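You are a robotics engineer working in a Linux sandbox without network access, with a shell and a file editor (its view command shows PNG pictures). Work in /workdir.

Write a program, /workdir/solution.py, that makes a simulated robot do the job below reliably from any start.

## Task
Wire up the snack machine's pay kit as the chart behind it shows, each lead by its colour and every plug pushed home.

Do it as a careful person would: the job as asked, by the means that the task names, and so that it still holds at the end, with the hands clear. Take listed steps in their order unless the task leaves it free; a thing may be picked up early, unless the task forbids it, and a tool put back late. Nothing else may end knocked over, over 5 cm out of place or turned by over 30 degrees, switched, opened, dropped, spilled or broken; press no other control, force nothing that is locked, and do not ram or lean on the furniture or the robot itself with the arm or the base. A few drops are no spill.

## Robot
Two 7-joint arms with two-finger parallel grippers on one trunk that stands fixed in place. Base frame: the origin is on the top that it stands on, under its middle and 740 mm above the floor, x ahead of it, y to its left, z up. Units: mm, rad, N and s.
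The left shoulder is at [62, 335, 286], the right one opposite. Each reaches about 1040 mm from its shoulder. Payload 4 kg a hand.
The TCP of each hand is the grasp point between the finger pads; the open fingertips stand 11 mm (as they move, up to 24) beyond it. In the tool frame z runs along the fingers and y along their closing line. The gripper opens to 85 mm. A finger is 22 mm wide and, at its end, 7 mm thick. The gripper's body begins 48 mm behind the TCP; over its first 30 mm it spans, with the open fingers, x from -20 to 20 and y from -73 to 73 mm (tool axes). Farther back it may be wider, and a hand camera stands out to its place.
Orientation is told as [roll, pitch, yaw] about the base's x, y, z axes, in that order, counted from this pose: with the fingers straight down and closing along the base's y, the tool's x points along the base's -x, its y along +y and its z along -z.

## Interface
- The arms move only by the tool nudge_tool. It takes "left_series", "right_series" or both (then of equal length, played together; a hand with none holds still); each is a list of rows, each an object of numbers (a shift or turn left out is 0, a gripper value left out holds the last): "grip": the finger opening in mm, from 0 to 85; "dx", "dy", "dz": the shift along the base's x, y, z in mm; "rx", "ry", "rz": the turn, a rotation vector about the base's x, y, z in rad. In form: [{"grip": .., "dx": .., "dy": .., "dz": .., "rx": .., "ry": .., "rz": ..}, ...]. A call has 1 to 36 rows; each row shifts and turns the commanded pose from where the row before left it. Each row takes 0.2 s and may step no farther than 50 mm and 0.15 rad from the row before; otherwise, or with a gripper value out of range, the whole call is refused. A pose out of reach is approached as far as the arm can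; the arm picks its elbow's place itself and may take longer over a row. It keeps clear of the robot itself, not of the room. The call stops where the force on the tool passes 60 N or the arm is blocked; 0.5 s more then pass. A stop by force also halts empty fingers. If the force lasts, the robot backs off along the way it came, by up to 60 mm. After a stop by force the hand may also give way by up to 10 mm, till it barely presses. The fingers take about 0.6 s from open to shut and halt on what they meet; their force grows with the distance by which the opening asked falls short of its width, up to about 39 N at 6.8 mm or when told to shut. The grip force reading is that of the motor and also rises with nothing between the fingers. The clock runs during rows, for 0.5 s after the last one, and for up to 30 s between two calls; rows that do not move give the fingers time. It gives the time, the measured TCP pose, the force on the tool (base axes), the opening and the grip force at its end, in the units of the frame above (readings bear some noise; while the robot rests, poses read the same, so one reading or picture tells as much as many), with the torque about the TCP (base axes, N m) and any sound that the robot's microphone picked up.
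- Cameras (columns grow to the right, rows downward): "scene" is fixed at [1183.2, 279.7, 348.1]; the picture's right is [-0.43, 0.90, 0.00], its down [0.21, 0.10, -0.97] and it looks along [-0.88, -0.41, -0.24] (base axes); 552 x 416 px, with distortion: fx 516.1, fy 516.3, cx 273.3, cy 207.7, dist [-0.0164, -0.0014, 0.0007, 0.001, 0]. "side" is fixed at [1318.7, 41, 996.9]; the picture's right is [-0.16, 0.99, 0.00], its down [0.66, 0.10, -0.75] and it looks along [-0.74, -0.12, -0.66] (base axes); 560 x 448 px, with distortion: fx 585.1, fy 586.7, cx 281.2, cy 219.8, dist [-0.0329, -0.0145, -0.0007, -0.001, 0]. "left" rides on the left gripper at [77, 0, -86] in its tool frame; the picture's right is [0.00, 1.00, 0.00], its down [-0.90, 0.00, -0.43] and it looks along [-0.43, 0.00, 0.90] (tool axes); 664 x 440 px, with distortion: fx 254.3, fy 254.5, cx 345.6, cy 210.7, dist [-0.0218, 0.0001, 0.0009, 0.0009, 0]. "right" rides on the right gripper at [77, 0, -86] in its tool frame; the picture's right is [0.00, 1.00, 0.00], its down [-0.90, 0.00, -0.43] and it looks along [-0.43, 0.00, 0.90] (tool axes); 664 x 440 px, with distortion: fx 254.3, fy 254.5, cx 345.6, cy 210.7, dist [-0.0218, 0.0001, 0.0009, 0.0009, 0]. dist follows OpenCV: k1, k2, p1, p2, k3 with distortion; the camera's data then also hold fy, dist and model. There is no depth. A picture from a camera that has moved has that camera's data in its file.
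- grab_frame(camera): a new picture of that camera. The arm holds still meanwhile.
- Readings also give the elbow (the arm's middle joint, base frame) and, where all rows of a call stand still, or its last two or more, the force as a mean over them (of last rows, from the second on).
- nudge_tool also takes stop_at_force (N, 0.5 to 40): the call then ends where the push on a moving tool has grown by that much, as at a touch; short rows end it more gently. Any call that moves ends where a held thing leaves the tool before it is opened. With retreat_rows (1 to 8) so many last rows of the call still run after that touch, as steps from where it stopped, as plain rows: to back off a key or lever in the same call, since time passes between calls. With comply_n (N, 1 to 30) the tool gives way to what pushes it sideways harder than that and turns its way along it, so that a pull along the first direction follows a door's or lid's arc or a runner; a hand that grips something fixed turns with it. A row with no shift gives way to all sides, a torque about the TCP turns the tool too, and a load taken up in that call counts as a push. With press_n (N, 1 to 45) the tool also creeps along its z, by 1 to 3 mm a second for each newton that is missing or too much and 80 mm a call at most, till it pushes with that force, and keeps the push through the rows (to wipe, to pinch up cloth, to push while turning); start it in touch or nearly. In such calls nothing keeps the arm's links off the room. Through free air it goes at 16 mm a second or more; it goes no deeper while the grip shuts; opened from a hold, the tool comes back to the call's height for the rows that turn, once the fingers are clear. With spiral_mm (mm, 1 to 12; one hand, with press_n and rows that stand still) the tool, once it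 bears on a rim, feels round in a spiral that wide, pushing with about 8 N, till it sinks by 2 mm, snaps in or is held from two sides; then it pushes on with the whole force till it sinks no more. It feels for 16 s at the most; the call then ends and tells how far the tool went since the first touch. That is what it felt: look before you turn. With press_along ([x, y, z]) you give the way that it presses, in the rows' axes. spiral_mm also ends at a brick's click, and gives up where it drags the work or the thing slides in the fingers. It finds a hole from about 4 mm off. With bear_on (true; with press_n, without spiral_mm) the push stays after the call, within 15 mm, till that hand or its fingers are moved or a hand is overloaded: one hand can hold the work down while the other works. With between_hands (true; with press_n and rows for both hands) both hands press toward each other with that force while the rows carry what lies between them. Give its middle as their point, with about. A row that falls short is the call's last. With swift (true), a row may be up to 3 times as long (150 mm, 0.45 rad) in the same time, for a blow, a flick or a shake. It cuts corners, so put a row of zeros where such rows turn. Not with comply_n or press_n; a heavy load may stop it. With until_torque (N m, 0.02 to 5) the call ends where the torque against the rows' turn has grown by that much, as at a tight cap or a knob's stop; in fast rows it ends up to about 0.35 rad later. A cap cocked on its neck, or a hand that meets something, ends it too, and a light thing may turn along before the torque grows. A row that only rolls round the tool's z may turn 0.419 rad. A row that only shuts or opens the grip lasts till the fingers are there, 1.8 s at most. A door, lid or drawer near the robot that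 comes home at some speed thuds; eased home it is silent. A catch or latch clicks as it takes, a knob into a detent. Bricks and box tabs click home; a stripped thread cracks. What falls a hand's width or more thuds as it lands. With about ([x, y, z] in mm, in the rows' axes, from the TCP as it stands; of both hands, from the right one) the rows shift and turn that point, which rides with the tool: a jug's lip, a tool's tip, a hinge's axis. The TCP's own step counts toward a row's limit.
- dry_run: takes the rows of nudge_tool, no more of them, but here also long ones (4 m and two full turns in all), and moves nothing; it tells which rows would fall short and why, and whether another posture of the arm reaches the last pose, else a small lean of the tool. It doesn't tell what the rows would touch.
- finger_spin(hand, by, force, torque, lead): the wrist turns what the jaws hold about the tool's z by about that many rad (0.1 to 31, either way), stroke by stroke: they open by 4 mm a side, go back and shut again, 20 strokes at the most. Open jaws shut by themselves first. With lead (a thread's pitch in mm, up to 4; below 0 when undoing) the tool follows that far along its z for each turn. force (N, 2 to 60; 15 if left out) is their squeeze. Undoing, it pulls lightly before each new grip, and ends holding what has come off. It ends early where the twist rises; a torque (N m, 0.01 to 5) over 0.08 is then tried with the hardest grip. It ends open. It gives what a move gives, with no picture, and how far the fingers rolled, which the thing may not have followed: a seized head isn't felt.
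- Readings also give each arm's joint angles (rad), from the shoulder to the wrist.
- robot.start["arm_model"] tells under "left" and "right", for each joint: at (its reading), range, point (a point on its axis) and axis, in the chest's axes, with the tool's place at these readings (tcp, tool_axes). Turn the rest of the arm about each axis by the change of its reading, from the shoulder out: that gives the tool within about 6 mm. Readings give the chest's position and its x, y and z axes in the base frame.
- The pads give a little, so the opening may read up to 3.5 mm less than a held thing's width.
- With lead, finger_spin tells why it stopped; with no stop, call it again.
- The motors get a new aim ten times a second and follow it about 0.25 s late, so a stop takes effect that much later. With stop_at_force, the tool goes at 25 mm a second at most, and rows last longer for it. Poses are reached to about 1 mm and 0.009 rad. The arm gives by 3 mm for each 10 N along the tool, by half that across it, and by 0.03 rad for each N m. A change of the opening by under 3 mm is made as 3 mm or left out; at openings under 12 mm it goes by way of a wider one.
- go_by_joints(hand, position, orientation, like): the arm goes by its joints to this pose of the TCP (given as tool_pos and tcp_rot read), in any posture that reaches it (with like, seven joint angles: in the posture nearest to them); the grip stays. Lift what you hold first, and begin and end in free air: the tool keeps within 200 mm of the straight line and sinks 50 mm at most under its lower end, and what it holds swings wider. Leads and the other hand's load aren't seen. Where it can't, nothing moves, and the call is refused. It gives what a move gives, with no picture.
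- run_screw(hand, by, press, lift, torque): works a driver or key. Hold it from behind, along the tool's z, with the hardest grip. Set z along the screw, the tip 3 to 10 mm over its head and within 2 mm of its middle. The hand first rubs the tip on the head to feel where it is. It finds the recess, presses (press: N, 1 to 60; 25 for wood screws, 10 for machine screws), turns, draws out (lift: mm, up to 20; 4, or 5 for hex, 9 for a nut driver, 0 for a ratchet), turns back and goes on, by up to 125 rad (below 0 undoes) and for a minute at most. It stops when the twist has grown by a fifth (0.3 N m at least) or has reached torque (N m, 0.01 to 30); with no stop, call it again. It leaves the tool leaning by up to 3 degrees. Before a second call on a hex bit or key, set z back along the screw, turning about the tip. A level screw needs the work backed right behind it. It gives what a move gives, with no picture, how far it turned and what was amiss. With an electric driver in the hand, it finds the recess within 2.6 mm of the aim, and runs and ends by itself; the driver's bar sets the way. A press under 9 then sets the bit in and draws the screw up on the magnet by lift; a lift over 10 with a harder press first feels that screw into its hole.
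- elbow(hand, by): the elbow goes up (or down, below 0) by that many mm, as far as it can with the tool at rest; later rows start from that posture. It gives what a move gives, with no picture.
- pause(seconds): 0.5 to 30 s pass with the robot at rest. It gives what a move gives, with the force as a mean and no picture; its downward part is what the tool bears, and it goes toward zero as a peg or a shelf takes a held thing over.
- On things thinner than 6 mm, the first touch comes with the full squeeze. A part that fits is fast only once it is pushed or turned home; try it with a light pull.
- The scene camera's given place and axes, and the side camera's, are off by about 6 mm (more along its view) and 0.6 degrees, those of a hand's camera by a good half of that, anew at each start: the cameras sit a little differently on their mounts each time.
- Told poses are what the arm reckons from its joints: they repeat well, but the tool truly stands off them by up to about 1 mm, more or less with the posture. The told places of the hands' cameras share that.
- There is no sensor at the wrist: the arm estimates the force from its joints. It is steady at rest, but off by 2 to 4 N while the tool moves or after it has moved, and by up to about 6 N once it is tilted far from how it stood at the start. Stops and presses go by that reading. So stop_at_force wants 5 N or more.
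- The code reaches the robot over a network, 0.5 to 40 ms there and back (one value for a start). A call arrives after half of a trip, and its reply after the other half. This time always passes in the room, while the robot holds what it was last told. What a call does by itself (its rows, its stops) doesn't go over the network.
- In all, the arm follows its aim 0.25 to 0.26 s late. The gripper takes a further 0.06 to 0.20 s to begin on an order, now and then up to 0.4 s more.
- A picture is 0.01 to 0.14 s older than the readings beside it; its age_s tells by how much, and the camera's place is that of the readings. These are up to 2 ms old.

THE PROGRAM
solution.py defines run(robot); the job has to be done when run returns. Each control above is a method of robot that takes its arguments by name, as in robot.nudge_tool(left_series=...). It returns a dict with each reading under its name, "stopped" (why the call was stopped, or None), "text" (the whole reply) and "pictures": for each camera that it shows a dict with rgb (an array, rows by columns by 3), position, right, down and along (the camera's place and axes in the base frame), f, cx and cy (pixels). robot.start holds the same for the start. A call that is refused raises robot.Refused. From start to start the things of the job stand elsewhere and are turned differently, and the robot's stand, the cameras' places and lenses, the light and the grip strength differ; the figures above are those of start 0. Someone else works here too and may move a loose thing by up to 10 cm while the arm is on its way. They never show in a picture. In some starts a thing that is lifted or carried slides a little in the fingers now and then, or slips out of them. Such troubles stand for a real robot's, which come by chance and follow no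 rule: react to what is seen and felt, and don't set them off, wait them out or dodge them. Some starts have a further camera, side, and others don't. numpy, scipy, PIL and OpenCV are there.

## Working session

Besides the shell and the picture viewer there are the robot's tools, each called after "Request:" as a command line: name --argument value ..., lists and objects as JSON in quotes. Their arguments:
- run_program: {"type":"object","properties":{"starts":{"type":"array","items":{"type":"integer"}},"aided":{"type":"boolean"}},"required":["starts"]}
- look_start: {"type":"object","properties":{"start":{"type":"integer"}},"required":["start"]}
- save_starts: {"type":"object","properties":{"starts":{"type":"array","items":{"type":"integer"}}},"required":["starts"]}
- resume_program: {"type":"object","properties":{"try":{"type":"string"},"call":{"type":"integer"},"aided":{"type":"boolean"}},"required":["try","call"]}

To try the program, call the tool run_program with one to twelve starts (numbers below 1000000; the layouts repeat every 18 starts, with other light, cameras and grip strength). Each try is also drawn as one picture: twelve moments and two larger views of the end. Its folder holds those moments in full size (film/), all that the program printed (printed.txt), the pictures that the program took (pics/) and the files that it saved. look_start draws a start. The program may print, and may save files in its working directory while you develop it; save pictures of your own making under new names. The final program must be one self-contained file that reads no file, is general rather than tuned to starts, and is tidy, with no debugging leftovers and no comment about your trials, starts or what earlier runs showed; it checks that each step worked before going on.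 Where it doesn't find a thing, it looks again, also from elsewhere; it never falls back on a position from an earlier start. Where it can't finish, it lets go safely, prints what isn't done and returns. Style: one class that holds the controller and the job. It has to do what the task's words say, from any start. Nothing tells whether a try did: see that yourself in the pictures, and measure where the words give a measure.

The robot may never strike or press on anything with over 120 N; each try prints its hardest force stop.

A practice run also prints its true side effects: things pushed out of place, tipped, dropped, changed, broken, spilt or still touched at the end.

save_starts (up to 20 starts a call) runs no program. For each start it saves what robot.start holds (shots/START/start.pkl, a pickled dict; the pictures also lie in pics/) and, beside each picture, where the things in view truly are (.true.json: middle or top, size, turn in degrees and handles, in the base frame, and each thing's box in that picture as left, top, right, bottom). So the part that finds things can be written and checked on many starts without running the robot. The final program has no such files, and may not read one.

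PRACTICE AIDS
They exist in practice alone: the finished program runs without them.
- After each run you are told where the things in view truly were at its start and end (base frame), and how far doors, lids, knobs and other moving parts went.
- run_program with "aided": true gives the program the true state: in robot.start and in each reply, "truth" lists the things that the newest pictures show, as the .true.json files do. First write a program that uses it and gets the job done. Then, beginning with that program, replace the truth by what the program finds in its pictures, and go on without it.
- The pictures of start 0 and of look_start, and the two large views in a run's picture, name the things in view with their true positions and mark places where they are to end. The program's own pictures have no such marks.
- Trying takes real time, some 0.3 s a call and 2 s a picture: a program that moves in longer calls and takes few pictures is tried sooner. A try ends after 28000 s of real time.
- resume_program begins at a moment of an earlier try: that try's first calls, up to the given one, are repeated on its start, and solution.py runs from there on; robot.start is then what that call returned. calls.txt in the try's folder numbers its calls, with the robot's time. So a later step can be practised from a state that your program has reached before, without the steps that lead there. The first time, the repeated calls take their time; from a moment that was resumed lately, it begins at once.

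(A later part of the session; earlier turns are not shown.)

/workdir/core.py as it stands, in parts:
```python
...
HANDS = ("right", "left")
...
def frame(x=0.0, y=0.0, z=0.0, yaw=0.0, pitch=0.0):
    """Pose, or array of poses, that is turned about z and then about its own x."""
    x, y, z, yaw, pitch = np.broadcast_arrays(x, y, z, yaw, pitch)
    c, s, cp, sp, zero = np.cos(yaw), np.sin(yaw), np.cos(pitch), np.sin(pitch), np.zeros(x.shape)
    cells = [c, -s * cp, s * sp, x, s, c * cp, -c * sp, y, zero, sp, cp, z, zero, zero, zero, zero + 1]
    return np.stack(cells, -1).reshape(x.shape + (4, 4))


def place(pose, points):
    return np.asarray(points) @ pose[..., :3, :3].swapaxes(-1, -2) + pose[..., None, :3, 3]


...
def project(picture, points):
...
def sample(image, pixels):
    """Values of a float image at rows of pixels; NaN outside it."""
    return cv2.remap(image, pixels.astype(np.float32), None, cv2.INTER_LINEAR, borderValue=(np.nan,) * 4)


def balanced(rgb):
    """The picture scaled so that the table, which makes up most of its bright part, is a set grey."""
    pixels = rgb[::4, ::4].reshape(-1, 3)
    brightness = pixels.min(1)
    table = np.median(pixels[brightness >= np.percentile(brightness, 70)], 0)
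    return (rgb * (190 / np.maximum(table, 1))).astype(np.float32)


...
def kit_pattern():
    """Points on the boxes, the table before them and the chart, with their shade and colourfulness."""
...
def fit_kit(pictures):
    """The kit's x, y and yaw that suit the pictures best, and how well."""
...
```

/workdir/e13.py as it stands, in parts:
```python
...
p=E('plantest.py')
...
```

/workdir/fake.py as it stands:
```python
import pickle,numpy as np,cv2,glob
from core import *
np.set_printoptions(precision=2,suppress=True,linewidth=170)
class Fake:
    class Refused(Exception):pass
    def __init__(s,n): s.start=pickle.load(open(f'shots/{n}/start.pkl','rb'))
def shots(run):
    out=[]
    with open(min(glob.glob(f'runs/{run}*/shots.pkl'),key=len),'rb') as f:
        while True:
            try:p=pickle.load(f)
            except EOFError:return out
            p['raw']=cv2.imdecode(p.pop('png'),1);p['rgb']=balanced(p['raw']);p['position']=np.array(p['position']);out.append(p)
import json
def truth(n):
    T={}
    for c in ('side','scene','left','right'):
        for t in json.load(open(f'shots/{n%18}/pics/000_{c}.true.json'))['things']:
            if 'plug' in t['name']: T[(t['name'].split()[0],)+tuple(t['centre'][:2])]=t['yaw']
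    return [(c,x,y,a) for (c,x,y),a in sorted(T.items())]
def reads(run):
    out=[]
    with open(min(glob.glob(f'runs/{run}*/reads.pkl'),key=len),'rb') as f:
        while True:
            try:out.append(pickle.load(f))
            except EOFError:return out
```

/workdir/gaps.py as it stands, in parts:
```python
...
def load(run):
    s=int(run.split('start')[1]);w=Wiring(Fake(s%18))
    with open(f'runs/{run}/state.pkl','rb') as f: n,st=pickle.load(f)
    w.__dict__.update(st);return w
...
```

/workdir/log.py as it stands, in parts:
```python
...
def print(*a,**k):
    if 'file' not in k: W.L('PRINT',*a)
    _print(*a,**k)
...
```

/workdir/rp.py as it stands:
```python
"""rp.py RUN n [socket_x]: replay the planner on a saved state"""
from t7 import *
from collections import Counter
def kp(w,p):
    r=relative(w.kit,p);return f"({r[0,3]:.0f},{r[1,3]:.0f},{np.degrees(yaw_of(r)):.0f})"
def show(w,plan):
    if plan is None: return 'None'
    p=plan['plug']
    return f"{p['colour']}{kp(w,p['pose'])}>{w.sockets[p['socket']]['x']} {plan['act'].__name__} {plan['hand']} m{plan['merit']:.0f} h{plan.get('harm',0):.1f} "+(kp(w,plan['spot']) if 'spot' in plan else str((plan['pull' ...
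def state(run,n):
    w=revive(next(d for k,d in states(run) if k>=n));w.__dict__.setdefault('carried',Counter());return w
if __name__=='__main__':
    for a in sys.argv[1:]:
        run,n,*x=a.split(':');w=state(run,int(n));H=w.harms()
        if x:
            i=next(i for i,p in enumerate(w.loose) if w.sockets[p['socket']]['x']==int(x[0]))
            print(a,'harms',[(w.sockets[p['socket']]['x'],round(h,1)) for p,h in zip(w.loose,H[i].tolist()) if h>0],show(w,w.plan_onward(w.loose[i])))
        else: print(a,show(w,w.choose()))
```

Request:
run_program --starts '[61,69,71,39,41,42,62,70,36,38,45,46]'

```text
start 61: the program ran to its end; ended at 600 s after 357 calls; force stops 0; side effects: none; picture: runs/032_start61/film.png
truly, at the start (base frame, mm): red lead middle [473.0, -49.0, 3.0]; red plug middle [344.0, -29.0, 8.0], turned 49.0 degrees; red plug middle [436.0, 77.0, 8.0], turned 49.0 degrees; yellow lead middle [517.0, -113.0, 3.0]; yellow plug middle [334.0, -94.0, 8.0], turned 48.0 degrees; yellow plug middle [523.0, 112.0, 8.0], turned 48.0 degrees; green lead middle [716.0, 204.0, 3.0]; green plug middle [641.0, 313.0, 8.0], turned 67.0 degrees; green plug middle [586.0, 185.0, 8.0], turned 67.0 degrees; blue lead middle [783.0, 80.0, -5.0]; blue plug middle [759.0, 282.0, 8.0], turned 50.0 degrees; blue plug middle [579.0, 68.0, 8.0], turned 50.0 degrees
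truly, at the end (base frame, mm): red lead middle [446.0, -3.0, 19.0]; red plug middle [328.0, 33.0, 40.0], turned 46.0 degrees; red plug middle [409.0, 114.0, 40.0], turned 46.0 degrees; yellow lead middle [457.0, -24.0, 15.0]; yellow plug middle [242.0, -50.0, 40.0], turned 46.0 degrees; yellow plug middle [514.0, 222.0, 40.0], turned 46.0 degrees; green lead middle [592.0, 155.0, 18.0]; green plug middle [595.0, 303.0, 40.0], turned 45.0 degrees; green plug middle [443.0, 151.0, 40.0], turned 45.0 degrees; blue lead middle [690.0, 186.0, 14.0]; blue plug middle [681.0, 386.0, 41.0], turned 45.0 degrees; blue plug middle [480.0, 185.0, 40.0], turned 46.0 degrees
All eight plugs are home.

start 69: the program ran to its end; ended at 812 s after 473 calls; force stops 0; side effects: none; picture: runs/032_start69/film.png
truly, at the start (base frame, mm): red lead middle [535.0, -136.0, 5.0]; red plug middle [420.0, -72.0, 8.0], turned 29.0 degrees; red plug middle [543.0, -6.0, 8.0], turned 28.0 degrees; yellow lead middle [471.0, -107.0, 3.0]; yellow plug middle [278.0, -30.0, 8.0], turned 26.0 degrees; yellow plug middle [532.0, 88.0, 8.0], turned 26.0 degrees; green lead middle [696.0, 79.0, 3.0]; green plug middle [736.0, 200.0, 8.0], turned 10.0 degrees; green plug middle [599.0, 175.0, 8.0], turned 10.0 degrees; blue lead middle [804.0, 110.0, -2.0]; blue plug middle [735.0, 302.0, 8.0], turned 63.0 degrees; blue plug middle [607.0, 53.0, 8.0], turned 63.0 degrees
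truly, at the end (base frame, mm): red lead middle [445.0, -3.0, 19.0]; red plug middle [328.0, 33.0, 40.0], turned 46.0 degrees; red plug middle [409.0, 114.0, 40.0], turned 45.0 degrees; yellow lead middle [472.0, -12.0, 14.0]; yellow plug middle [242.0, -50.0, 40.0], turned 45.0 degrees; yellow plug middle [514.0, 222.0, 40.0], turned 45.0 degrees; green lead middle [596.0, 158.0, 22.0]; green plug middle [595.0, 303.0, 40.0], turned 45.0 degrees; green plug middle [443.0, 151.0, 40.0], turned 46.0 degrees; blue lead middle [685.0, 181.0, 14.0]; blue plug middle [682.0, 386.0, 41.0], turned 45.0 degrees; blue plug middle [480.0, 185.0, 40.0], turned 45.0 degrees
All eight plugs are home.

start 71: the program ran to its end; ended at 741 s after 417 calls; force stops 0; side effects: none; picture: runs/032_start71/film.png
truly, at the start (base frame, mm): red lead middle [560.0, -122.0, 5.0]; red plug middle [430.0, -110.0, 8.0], turned 56.0 degrees; red plug middle [513.0, -1.0, 8.0], turned 52.0 degrees; yellow lead middle [473.0, -146.0, 3.0]; yellow plug middle [282.0, -52.0, 8.0], turned 25.0 degrees; yellow plug middle [544.0, 46.0, 8.0], turned 21.0 degrees; green lead middle [692.0, 155.0, 3.0]; green plug middle [681.0, 286.0, 8.0], turned 37.0 degrees; green plug middle [569.0, 203.0, 8.0], turned 37.0 degrees; blue lead middle [723.0, 147.0, 3.0]; blue plug middle [711.0, 352.0, 8.0], turned 47.0 degrees; blue plug middle [518.0, 149.0, 8.0], turned 47.0 degrees
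truly, at the end (base frame, mm): red lead middle [445.0, -4.0, 19.0]; red plug middle [328.0, 33.0, 40.0], turned 45.0 degrees; red plug middle [409.0, 114.0, 40.0], turned 45.0 degrees; yellow lead middle [472.0, -13.0, 14.0]; yellow plug middle [242.0, -50.0, 40.0], turned 45.0 degrees; yellow plug middle [514.0, 222.0, 39.0], turned 45.0 degrees; green lead middle [591.0, 154.0, 20.0]; green plug middle [595.0, 303.0, 40.0], turned 45.0 degrees; green plug middle [443.0, 151.0, 40.0], turned 45.0 degrees; blue lead middle [683.0, 179.0, 13.0]; blue plug middle [681.0, 386.0, 40.0], turned 45.0 degrees; blue plug middle [480.0, 185.0, 40.0], turned 45.0 degrees
Setback: the fingers closed to 18.5 mm, not on what they were meant to.
Setback: another lead lies over the blue plug.
All eight plugs are home.

start 39: the program ran to its end; ended at 632 s after 360 calls; force stops 0; side effects: none; picture: runs/032_start39/film.png
truly, at the start (base frame, mm): red lead middle [264.0, -213.0, 3.0]; red plug middle [139.0, -176.0, 8.0], turned 41.0 degrees; red plug middle [244.0, -84.0, 8.0], turned 41.0 degrees; yellow lead middle [476.0, -218.0, -5.0]; yellow plug middle [272.0, -197.0, 8.0], turned 41.0 degrees; yellow plug middle [482.0, -12.0, 8.0], turned 41.0 degrees; green lead middle [503.0, -27.0, 3.0]; green plug middle [449.0, 93.0, 8.0], turned 56.0 degrees; green plug middle [371.0, -23.0, 8.0], turned 56.0 degrees; blue lead middle [617.0, -65.0, -3.0]; blue plug middle [595.0, 140.0, 8.0], turned 48.0 degrees; blue plug middle [412.0, -72.0, 8.0], turned 55.0 degrees
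truly, at the end (base frame, mm): red lead middle [303.0, -146.0, 19.0]; red plug middle [186.0, -108.0, 40.0], turned 45.0 degrees; red plug middle [267.0, -27.0, 40.0], turned 45.0 degrees; yellow lead middle [332.0, -151.0, 13.0]; yellow plug middle [100.0, -192.0, 40.0], turned 45.0 degrees; yellow plug middle [372.0, 80.0, 40.0], turned 45.0 degrees; green lead middle [450.0, 13.0, 18.0]; green plug middle [454.0, 161.0, 40.0], turned 45.0 degrees; green plug middle [302.0, 10.0, 40.0], turned 45.0 degrees; blue lead middle [549.0, 45.0, 14.0]; blue plug middle [540.0, 245.0, 40.0], turned 45.0 degrees; blue plug middle [339.0, 44.0, 40.0], turned 45.0 degrees
All eight plugs are home.

start 41: the program ran to its end; ended at 45 s after 20 calls; force stops 0; side effects: none; picture: runs/032_start41/film.png
truly, at the start (base frame, mm): red lead middle [451.0, -57.0, 3.0]; red plug middle [325.0, -88.0, 8.0], turned 71.0 degrees; red plug middle [369.0, 44.0, 8.0], turned 71.0 degrees; yellow lead middle [595.0, -122.0, -8.0]; yellow plug middle [391.0, -167.0, 8.0], turned 58.0 degrees; yellow plug middle [546.0, 76.0, 8.0], turned 62.0 degrees; green lead middle [766.0, 103.0, 4.0]; green plug middle [701.0, 218.0, 8.0], turned 62.0 degrees; green plug middle [634.0, 95.0, 8.0], turned 61.0 degrees; blue lead middle [652.0, 123.0, 3.0]; blue plug middle [656.0, 328.0, 8.0], turned 42.0 degrees; blue plug middle [448.0, 140.0, 8.0], turned 42.0 degrees
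truly, at the end (base frame, mm): red lead middle [451.0, -57.0, 3.0]; red plug middle [325.0, -88.0, 8.0], turned 71.0 degrees; red plug middle [369.0, 44.0, 8.0], turned 71.0 degrees; yellow lead middle [595.0, -122.0, -8.0]; yellow plug middle [391.0, -167.0, 8.0], turned 58.0 degrees; yellow plug middle [546.0, 76.0, 8.0], turned 62.0 degrees; green lead middle [766.0, 103.0, 4.0]; green plug middle [701.0, 218.0, 8.0], turned 62.0 degrees; green plug middle [634.0, 95.0, 8.0], turned 61.0 degrees; blue lead middle [652.0, 123.0, 3.0]; blue plug middle [656.0, 328.0, 8.0], turned 42.0 degrees; blue plug middle [448.0, 140.0, 8.0], turned 42.0 degrees
Giving up: the kit was not found.
Not done: no plug is home in power unit, POWER, keypad, KEYS, COINS, coin checker, CARD, card reader.

start 42: the program ran to its end; ended at 870 s after 476 calls; force stops 0; side effects: none; picture: runs/032_start42/film.png
truly, at the start (base frame, mm): red lead middle [568.0, -88.0, 3.0]; red plug middle [440.0, -114.0, 8.0], turned 69.0 degrees; red plug middle [490.0, 17.0, 8.0], turned 69.0 degrees; yellow lead middle [593.0, -134.0, -10.0]; yellow plug middle [392.0, -175.0, 8.0], turned 56.0 degrees; yellow plug middle [540.0, 63.0, 8.0], turned 58.0 degrees; green lead middle [754.0, 173.0, 3.0]; green plug middle [694.0, 291.0, 8.0], turned 59.0 degrees; green plug middle [622.0, 171.0, 8.0], turned 59.0 degrees; blue lead middle [776.0, 170.0, 3.0]; blue plug middle [696.0, 358.0, 8.0], turned 66.0 degrees; blue plug middle [582.0, 102.0, 8.0], turned 66.0 degrees
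truly, at the end (base frame, mm): red lead middle [445.0, -3.0, 20.0]; red plug middle [328.0, 33.0, 40.0], turned 46.0 degrees; red plug middle [409.0, 114.0, 40.0], turned 46.0 degrees; yellow lead middle [474.0, -9.0, 14.0]; yellow plug middle [242.0, -50.0, 40.0], turned 45.0 degrees; yellow plug middle [514.0, 222.0, 40.0], turned 45.0 degrees; green lead middle [592.0, 153.0, 23.0]; green plug middle [595.0, 303.0, 39.0], turned 45.0 degrees; green plug middle [443.0, 151.0, 40.0], turned 45.0 degrees; blue lead middle [659.0, 164.0, 13.0]; blue plug middle [681.0, 386.0, 41.0], turned 45.0 degrees; blue plug middle [480.0, 185.0, 40.0], turned 45.0 degrees
Setback: the left arm met something: stopped in row 1 (left hand): the force on the tool changed by as much as was asked; the commanded pose now lies on the row's line, as far along as the tool got.
All eight plugs are home.

start 62: the program ran to its end; ended at 826 s after 475 calls; force stops 0; side effects: none; picture: runs/032_start62/film.png
truly, at the start (base frame, mm): red lead middle [500.0, -73.0, 3.0]; red plug middle [380.0, -123.0, 8.0], turned 80.0 degrees; red plug middle [403.0, 15.0, 8.0], turned 80.0 degrees; yellow lead middle [543.0, -103.0, 3.0]; yellow plug middle [354.0, -190.0, 8.0], turned 71.0 degrees; yellow plug middle [444.0, 75.0, 8.0], turned 73.0 degrees; green lead middle [701.0, 98.0, 3.0]; green plug middle [637.0, 214.0, 8.0], turned 61.0 degrees; green plug middle [570.0, 91.0, 8.0], turned 62.0 degrees; blue lead middle [676.0, 104.0, 4.0]; blue plug middle [715.0, 306.0, 8.0], turned 29.0 degrees; blue plug middle [478.0, 159.0, 8.0], turned 37.0 degrees
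truly, at the end (base frame, mm): red lead middle [445.0, -4.0, 19.0]; red plug middle [328.0, 33.0, 40.0], turned 45.0 degrees; red plug middle [409.0, 114.0, 40.0], turned 46.0 degrees; yellow lead middle [475.0, -10.0, 14.0]; yellow plug middle [242.0, -50.0, 40.0], turned 45.0 degrees; yellow plug middle [514.0, 222.0, 40.0], turned 45.0 degrees; green lead middle [593.0, 156.0, 20.0]; green plug middle [595.0, 303.0, 40.0], turned 45.0 degrees; green plug middle [443.0, 151.0, 40.0], turned 45.0 degrees; blue lead middle [674.0, 174.0, 13.0]; blue plug middle [681.0, 386.0, 40.0], turned 45.0 degrees; blue plug middle [480.0, 185.0, 40.0], turned 45.0 degrees
Setback: the yellow plug did not go home.
All eight plugs are home.

start 70: the program ran to its end; ended at 744 s after 421 calls; force stops 0; side effects: none; picture: runs/032_start70/film.png
truly, at the start (base frame, mm): red lead middle [555.0, -81.0, 4.0]; red plug middle [460.0, 10.0, 8.0], turned 14.0 degrees; red plug middle [597.0, 43.0, 8.0], turned 14.0 degrees; yellow lead middle [534.0, -161.0, -4.0]; yellow plug middle [328.0, -155.0, 8.0], turned 46.0 degrees; yellow plug middle [524.0, 44.0, 8.0], turned 45.0 degrees; green lead middle [703.0, 120.0, 3.0]; green plug middle [704.0, 252.0, 8.0], turned 32.0 degrees; green plug middle [585.0, 179.0, 8.0], turned 32.0 degrees; blue lead middle [776.0, 127.0, 3.0]; blue plug middle [772.0, 332.0, 8.0], turned 44.0 degrees; blue plug middle [571.0, 137.0, 8.0], turned 44.0 degrees
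truly, at the end (base frame, mm): red lead middle [445.0, -4.0, 19.0]; red plug middle [328.0, 33.0, 39.0], turned 45.0 degrees; red plug middle [409.0, 114.0, 40.0], turned 45.0 degrees; yellow lead middle [472.0, -13.0, 14.0]; yellow plug middle [242.0, -51.0, 40.0], turned 45.0 degrees; yellow plug middle [514.0, 222.0, 40.0], turned 45.0 degrees; green lead middle [591.0, 154.0, 20.0]; green plug middle [595.0, 303.0, 40.0], turned 45.0 degrees; green plug middle [443.0, 151.0, 40.0], turned 45.0 degrees; blue lead middle [678.0, 175.0, 13.0]; blue plug middle [681.0, 386.0, 40.0], turned 45.0 degrees; blue plug middle [480.0, 185.0, 40.0], turned 45.0 degrees
All eight plugs are home.

start 36: the program ran to its end; ended at 579 s after 333 calls; force stops 0; side effects: none; picture: runs/032_start36/film.png
truly, at the start (base frame, mm): red lead middle [354.0, -280.0, 5.0]; red plug middle [245.0, -209.0, 8.0], turned 25.0 degrees; red plug middle [372.0, -150.0, 8.0], turned 24.0 degrees; yellow lead middle [345.0, -260.0, 3.0]; yellow plug middle [154.0, -187.0, 8.0], turned 28.0 degrees; yellow plug middle [410.0, -59.0, 8.0], turned 23.0 degrees; green lead middle [631.0, -60.0, 3.0]; green plug middle [580.0, 63.0, 8.0], turned 53.0 degrees; green plug middle [501.0, -52.0, 8.0], turned 55.0 degrees; blue lead middle [529.0, -24.0, 3.0]; blue plug middle [526.0, 181.0, 8.0], turned 44.0 degrees; blue plug middle [324.0, -14.0, 8.0], turned 42.0 degrees
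truly, at the end (base frame, mm): red lead middle [303.0, -145.0, 19.0]; red plug middle [186.0, -108.0, 40.0], turned 45.0 degrees; red plug middle [268.0, -27.0, 40.0], turned 45.0 degrees; yellow lead middle [333.0, -150.0, 14.0]; yellow plug middle [100.0, -192.0, 40.0], turned 45.0 degrees; yellow plug middle [372.0, 80.0, 40.0], turned 45.0 degrees; green lead middle [452.0, 13.0, 25.0]; green plug middle [454.0, 162.0, 40.0], turned 45.0 degrees; green plug middle [302.0, 10.0, 40.0], turned 45.0 degrees; blue lead middle [526.0, 27.0, 13.0]; blue plug middle [540.0, 245.0, 40.0], turned 45.0 degrees; blue plug middle [338.0, 43.0, 40.0], turned 45.0 degrees
All eight plugs are home.

start 38: the program ran to its end; ended at 595 s after 332 calls; force stops 0; side effects: none; picture: runs/032_start38/film.png
truly, at the start (base frame, mm): red lead middle [292.0, -195.0, 3.0]; red plug middle [171.0, -147.0, 8.0], turned 36.0 degrees; red plug middle [285.0, -65.0, 8.0], turned 36.0 degrees; yellow lead middle [315.0, -258.0, 3.0]; yellow plug middle [112.0, -220.0, 8.0], turned 37.0 degrees; yellow plug middle [336.0, -53.0, 8.0], turned 37.0 degrees; green lead middle [563.0, 22.0, 3.0]; green plug middle [536.0, 151.0, 8.0], turned 44.0 degrees; green plug middle [435.0, 54.0, 8.0], turned 44.0 degrees; blue lead middle [582.0, -54.0, 3.0]; blue plug middle [652.0, 139.0, 8.0], turned 23.0 degrees; blue plug middle [394.0, 29.0, 8.0], turned 23.0 degrees
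truly, at the end (base frame, mm): red lead middle [303.0, -145.0, 19.0]; red plug middle [186.0, -108.0, 40.0], turned 45.0 degrees; red plug middle [268.0, -27.0, 40.0], turned 45.0 degrees; yellow lead middle [328.0, -155.0, 14.0]; yellow plug middle [100.0, -192.0, 40.0], turned 45.0 degrees; yellow plug middle [373.0, 80.0, 40.0], turned 45.0 degrees; green lead middle [452.0, 13.0, 24.0]; green plug middle [454.0, 162.0, 40.0], turned 46.0 degrees; green plug middle [302.0, 10.0, 40.0], turned 46.0 degrees; blue lead middle [544.0, 40.0, 13.0]; blue plug middle [540.0, 245.0, 40.0], turned 45.0 degrees; blue plug middle [339.0, 44.0, 40.0], turned 46.0 degrees
All eight plugs are home.

start 45: the program ran to its end; ended at 623 s after 349 calls; force stops 0; side effects: none; picture: runs/032_start45/film.png
truly, at the start (base frame, mm): red lead middle [364.0, -152.0, 3.0]; red plug middle [240.0, -194.0, 8.0], turned 76.0 degrees; red plug middle [273.0, -58.0, 8.0], turned 76.0 degrees; yellow lead middle [332.0, -218.0, 3.0]; yellow plug middle [127.0, -237.0, 8.0], turned 53.0 degrees; yellow plug middle [297.0, -15.0, 8.0], turned 53.0 degrees; green lead middle [527.0, -10.0, 4.0]; green plug middle [447.0, 87.0, 8.0], turned 71.0 degrees; green plug middle [392.0, -41.0, 8.0], turned 76.0 degrees; blue lead middle [628.0, -65.0, -4.0]; blue plug middle [666.0, 139.0, 8.0], turned 32.0 degrees; blue plug middle [436.0, -15.0, 8.0], turned 28.0 degrees
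truly, at the end (base frame, mm): red lead middle [303.0, -145.0, 19.0]; red plug middle [186.0, -109.0, 40.0], turned 45.0 degrees; red plug middle [268.0, -27.0, 40.0], turned 46.0 degrees; yellow lead middle [328.0, -156.0, 14.0]; yellow plug middle [100.0, -192.0, 40.0], turned 45.0 degrees; yellow plug middle [372.0, 80.0, 40.0], turned 45.0 degrees; green lead middle [444.0, 8.0, 24.0]; green plug middle [454.0, 162.0, 40.0], turned 45.0 degrees; green plug middle [302.0, 10.0, 40.0], turned 45.0 degrees; blue lead middle [559.0, 57.0, 14.0]; blue plug middle [540.0, 245.0, 40.0], turned 45.0 degrees; blue plug middle [339.0, 44.0, 40.0], turned 46.0 degrees
Setback: the right arm met something: stopped in row 4 (right hand): the held thing left the tool; the commanded pose is now the measured one.
All eight plugs are home.

start 46: the program ran to its end; ended at 680 s after 383 calls; force stops 0; side effects: none; picture: runs/032_start46/film.png
truly, at the start (base frame, mm): red lead middle [250.0, -191.0, 3.0]; red plug middle [130.0, -138.0, 8.0], turned 34.0 degrees; red plug middle [247.0, -60.0, 8.0], turned 34.0 degrees; yellow lead middle [392.0, -249.0, 3.0]; yellow plug middle [189.0, -284.0, 8.0], turned 57.0 degrees; yellow plug middle [341.0, -49.0, 8.0], turned 57.0 degrees; green lead middle [584.0, -93.0, 3.0]; green plug middle [518.0, 21.0, 8.0], turned 62.0 degrees; green plug middle [453.0, -103.0, 8.0], turned 62.0 degrees; blue lead middle [576.0, -32.0, 3.0]; blue plug middle [640.0, 163.0, 8.0], turned 22.0 degrees; blue plug middle [381.0, 57.0, 8.0], turned 22.0 degrees
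truly, at the end (base frame, mm): red lead middle [303.0, -146.0, 18.0]; red plug middle [186.0, -108.0, 40.0], turned 45.0 degrees; red plug middle [268.0, -27.0, 39.0], turned 45.0 degrees; yellow lead middle [330.0, -154.0, 15.0]; yellow plug middle [100.0, -192.0, 40.0], turned 45.0 degrees; yellow plug middle [372.0, 80.0, 40.0], turned 45.0 degrees; green lead middle [455.0, 16.0, 20.0]; green plug middle [454.0, 162.0, 40.0], turned 45.0 degrees; green plug middle [302.0, 10.0, 40.0], turned 46.0 degrees; blue lead middle [500.0, 29.0, 14.0]; blue plug middle [540.0, 245.0, 40.0], turned 45.0 degrees; blue plug middle [338.0, 43.0, 40.0], turned 44.0 degrees
Setback: the green plug does not sit right in the fingers.
All eight plugs are home.
```

```bash
cd /workdir && cat runs/032_start41/log.txt; python3 - <<'E'
from fake import *
S=shots('032_start41');print([(p['n'],p['cam'],p['position'].round()) for p in S])
ims=[cv2.resize(np.ascontiguousarray(p['raw'][...,::-1]),(552,400)) for p in S[:4]]
while len(ims)%2: ims.append(ims[0]*0)
cv2.imwrite('v/s.png',np.vstack([np.hstack(ims[i:i+2]) for i in range(0,len(ims),2)]))
E
```

```text
[10 t21] kit [441.11 179.59  45.28]
[18 t39] PRINT Giving up: the kit was not found.
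[20 t45] PRINT Not done: no plug is home in power unit, POWER, keypad, KEYS, COINS, coin checker, CARD, card reader.
[(9, 'scene', array([1247.,  351.,  613.])), (10, 'side', array([ 314., -633.,  613.])), (13, 'right', array([582., -84., 354.])), (15, 'right', array([ 472., -255.,  408.])), (18, 'right', array([ 682., -323.,  386.]))]
```

View /workdir/v/s.png

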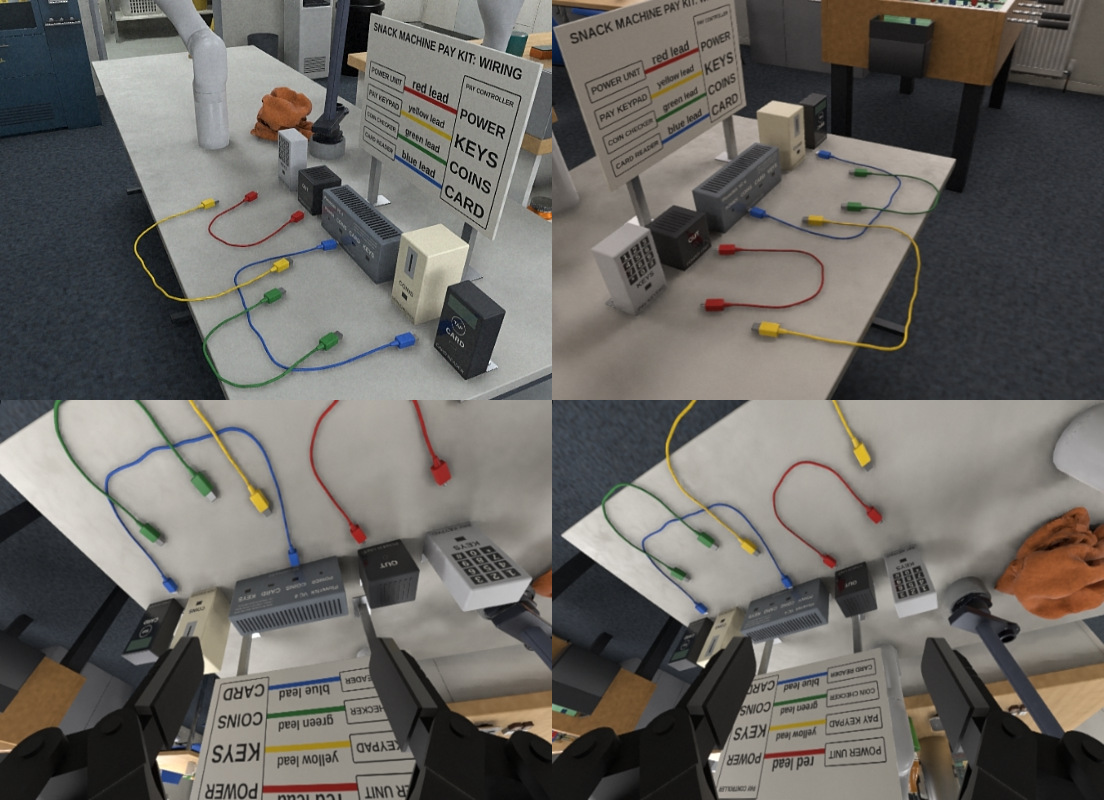

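```bash
cd /workdir && cat > kq.py <<'E'
from rp import *
import glob
def masked(p):
    p=dict(p,rgb=p['rgb'].copy());b=p['rgb'][int(p['cy'])+25:];b[b.max(2)<75]=np.nan;return p
def first(run,k):
    out=[]
    with open(f'runs/{run}/shots.pkl','rb') as f:
        for _ in range(k):
            try:p=pickle.load(f)
            except EOFError:break
            p['raw']=cv2.imdecode(p.pop('png'),1);p['rgb']=balanced(p['raw']);p['position']=np.array(p['position']);out.append(p)
    return out
if __name__=='__main__':
  for d in sorted(sum((glob.glob('runs/'+a) for a in sys.argv[1:]),[])):
    run=d[5:];S=first(run,5);F=[p for p in S if p['cam'] not in HANDS];H=[p for p in S if p['cam'] in HANDS]
    s=int(run.split('start')[1])%18;true=np.array([310.5,36.5] if s in(0,1,2,3,4,9,10,11,12,13,14) else [452,178])
    o=[]
    for P in [F]+[[masked(p)] for p in H[:3 if run=='032_start41' else 1]]:
        f,q=fit_kit(P);o.append(f'{q:.2f} ({f[0]-true[0]:.0f},{f[1]-true[1]:.0f},{np.degrees(f[2])-45:.1f})')
    print(run,len(F),*o,flush=True)
E
(python3 kq.py '032_*' '028_*' > pa.txt & python3 kq.py '029_*' '025_*' > pb.txt; wait); cat pa.txt pb.txt | paste - -
```

```text
028_start18 2 0.71 (11,16,-0.8) 0.77 (-5,4,-1.2)	028_start20 2 0.75 (-5,-3,0.2) 0.71 (4,-4,0.0)
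028_start21 2 0.66 (-4,1,0.3) 0.77 (-8,-7,-0.7)	028_start23 2 0.77 (-8,7,0.2) 0.72 (-10,6,-0.5)
028_start24 2 0.82 (-6,3,0.5) 0.72 (6,2,0.9)	028_start25 2 0.77 (-17,2,0.1) 0.75 (-5,10,0.2)
028_start26 2 0.63 (5,14,0.8) 0.77 (8,5,0.6)	028_start33 2 0.62 (3,-5,0.8) 0.75 (-4,-1,-0.1)
028_start34 2 0.84 (-4,0,0.1) 0.76 (-2,8,1.8)	032_start36 2 0.81 (3,-2,0.0) 0.75 (-8,10,-0.4)
032_start38 2 0.76 (-16,15,0.0) 0.78 (4,15,0.5)	032_start39 2 0.82 (-8,7,-0.2) 0.79 (-6,2,-1.2)
032_start41 2 0.81 (-11,2,0.3) 0.48 (-5,7,0.0) 0.54 (-11,19,4.7) 0.46 (-114,-311,286.7)	032_start42 2 0.81 (15,-4,0.5) 0.76 (4,7,2.3)
032_start45 2 0.81 (-12,9,0.2) 0.77 (-7,-0,-0.7)	032_start46 2 0.62 (40,6,-0.6) 0.72 (-5,12,-1.0)
032_start61 2 0.83 (4,13,-0.3) 0.69 (6,-4,1.3)	032_start62 2 0.86 (8,10,0.5) 0.71 (-6,13,1.6)
032_start69 2 0.78 (-4,-5,0.3) 0.75 (-7,-2,0.0)	032_start70 2 0.62 (-27,-3,0.2) 0.77 (0,4,0.1)
032_start71 2 0.85 (1,3,0.3) 0.76 (2,6,1.6)	025_start1 2 0.74 (3,13,-0.4) 0.78 (1,3,0.6)
025_start10 2 0.71 (-9,10,0.2) 0.76 (-5,16,0.2)	025_start11 2 0.83 (4,-2,0.0) 0.74 (5,0,-0.0)
025_start12 2 0.72 (-4,8,-0.6) 0.78 (8,-1,0.0)	025_start13 2 0.69 (7,1,-0.2) 0.76 (-8,5,-0.8)
025_start14 2 0.63 (16,9,1.3) 0.72 (7,1,-0.6)	025_start15 2 0.81 (-16,1,0.3) 0.71 (7,1,0.2)
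025_start16 2 0.77 (0,8,-0.2) 0.79 (4,8,1.7)	025_start17 2 0.72 (-9,7,0.2) 0.75 (1,4,2.3)
025_start4 2 0.69 (-10,11,-0.4) 0.80 (-4,1,-0.6)	025_start9 2 0.72 (7,5,0.2) 0.72 (5,-5,-0.1)
029_start19 2 0.84 (2,2,0.0) 0.79 (2,-5,-0.1)	029_start22 2 0.59 (2,0,-0.5) 0.77 (-4,10,-1.0)
029_start28 2 0.81 (-4,1,0.3) 0.71 (-6,14,0.6)	029_start29 2 0.55 (20,4,-0.2) 0.74 (-10,10,-1.0)
029_start30 2 0.69 (17,3,0.3) 0.64 (-14,15,0.3)	029_start31 2 0.79 (-5,-10,0.3) 0.77 (-5,-4,-0.1)
029_start32 2 0.84 (-1,3,-0.3) 0.80 (-7,3,-0.8)	029_start35 2 0.71 (-13,3,0.0) 0.74 (1,5,1.5)
029_start43 2 0.80 (8,3,-0.2) 0.75 (4,-0,-0.1)	029_start44 2 0.80 (-7,3,0.6) 0.70 (-10,9,-0.3)
029_start51 2 0.83 (2,0,0.5) 0.73 (1,-8,0.4)	029_start52 2 0.86 (-7,12,0.0) 0.75 (-10,13,0.1)
```

```bash
cd /workdir && cat > kv.py <<'E'
from kq import *
ims=[]
for run in ('032_start41','028_start23'):
    p=masked([p for p in first(run,5) if p['cam'] in HANDS][0]);f,q=fit_kit([p]);pts,ex=kit_pattern()
    px=project(p,place(frame(f[0],f[1],0,f[2]),pts))
    rgb=p['rgb']/255;look=np.dstack([np.log(rgb.mean(2)+.03),2*np.ptp(rgb,axis=2)/(rgb.max(2)+.15)]);look=cv2.GaussianBlur(look,(0,0),1)
    v=sample(look,px[None])[0];k=~np.isnan(v[:,0]);print(run,q,k.mean(),np.corrcoef(v[k,0],ex[k,0])[0,1],np.corrcoef(v[k,1],ex[k,1])[0,1],p['position'])
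    for e in np.unique(ex[:,0]): m=k&(ex[:,0]==e);print('  ',round(np.exp(e)-.03,2),m.sum(),(np.exp(v[m,0])-.03).mean().round(2),v[m,1].mean().round(2),end=';')
    print()
    im=np.ascontiguousarray(np.nan_to_num(p['rgb'],nan=0)[...,::-1].clip(0,255).astype(np.uint8))
    for (x,y),kk in zip(px,k): cv2.circle(im,(int(x),int(y)),1,(255,0,255) if kk else (0,255,255),-1)
    ims.append(im)
cv2.imwrite('v/s.png',np.hstack(ims))
E
python3 kv.py
```

```text
032_start41 0.4800441650388411 0.7406015037593985 0.7793407447265921 -0.071838573035735 [581.6 -83.5 353.6]
   0.14 4 0.22 0.02;   0.15 24 0.21 0.07;   0.36 37 0.35 0.19;   0.4 28 0.64 0.08;   0.62 24 0.59 0.08;   0.72 12 0.61 0.21;   0.75 68 0.59 0.07;
028_start23 0.7195507659388501 0.7706766917293233 0.8388519708118913 0.8135208448550456 [583.5 -77.7 353. ]
   0.14 4 0.25 0.07;   0.15 24 0.23 0.07;   0.36 38 0.37 0.16;   0.4 21 0.46 0.6;   0.62 24 0.59 0.08;   0.72 12 0.58 0.22;   0.75 82 0.64 0.06;
```

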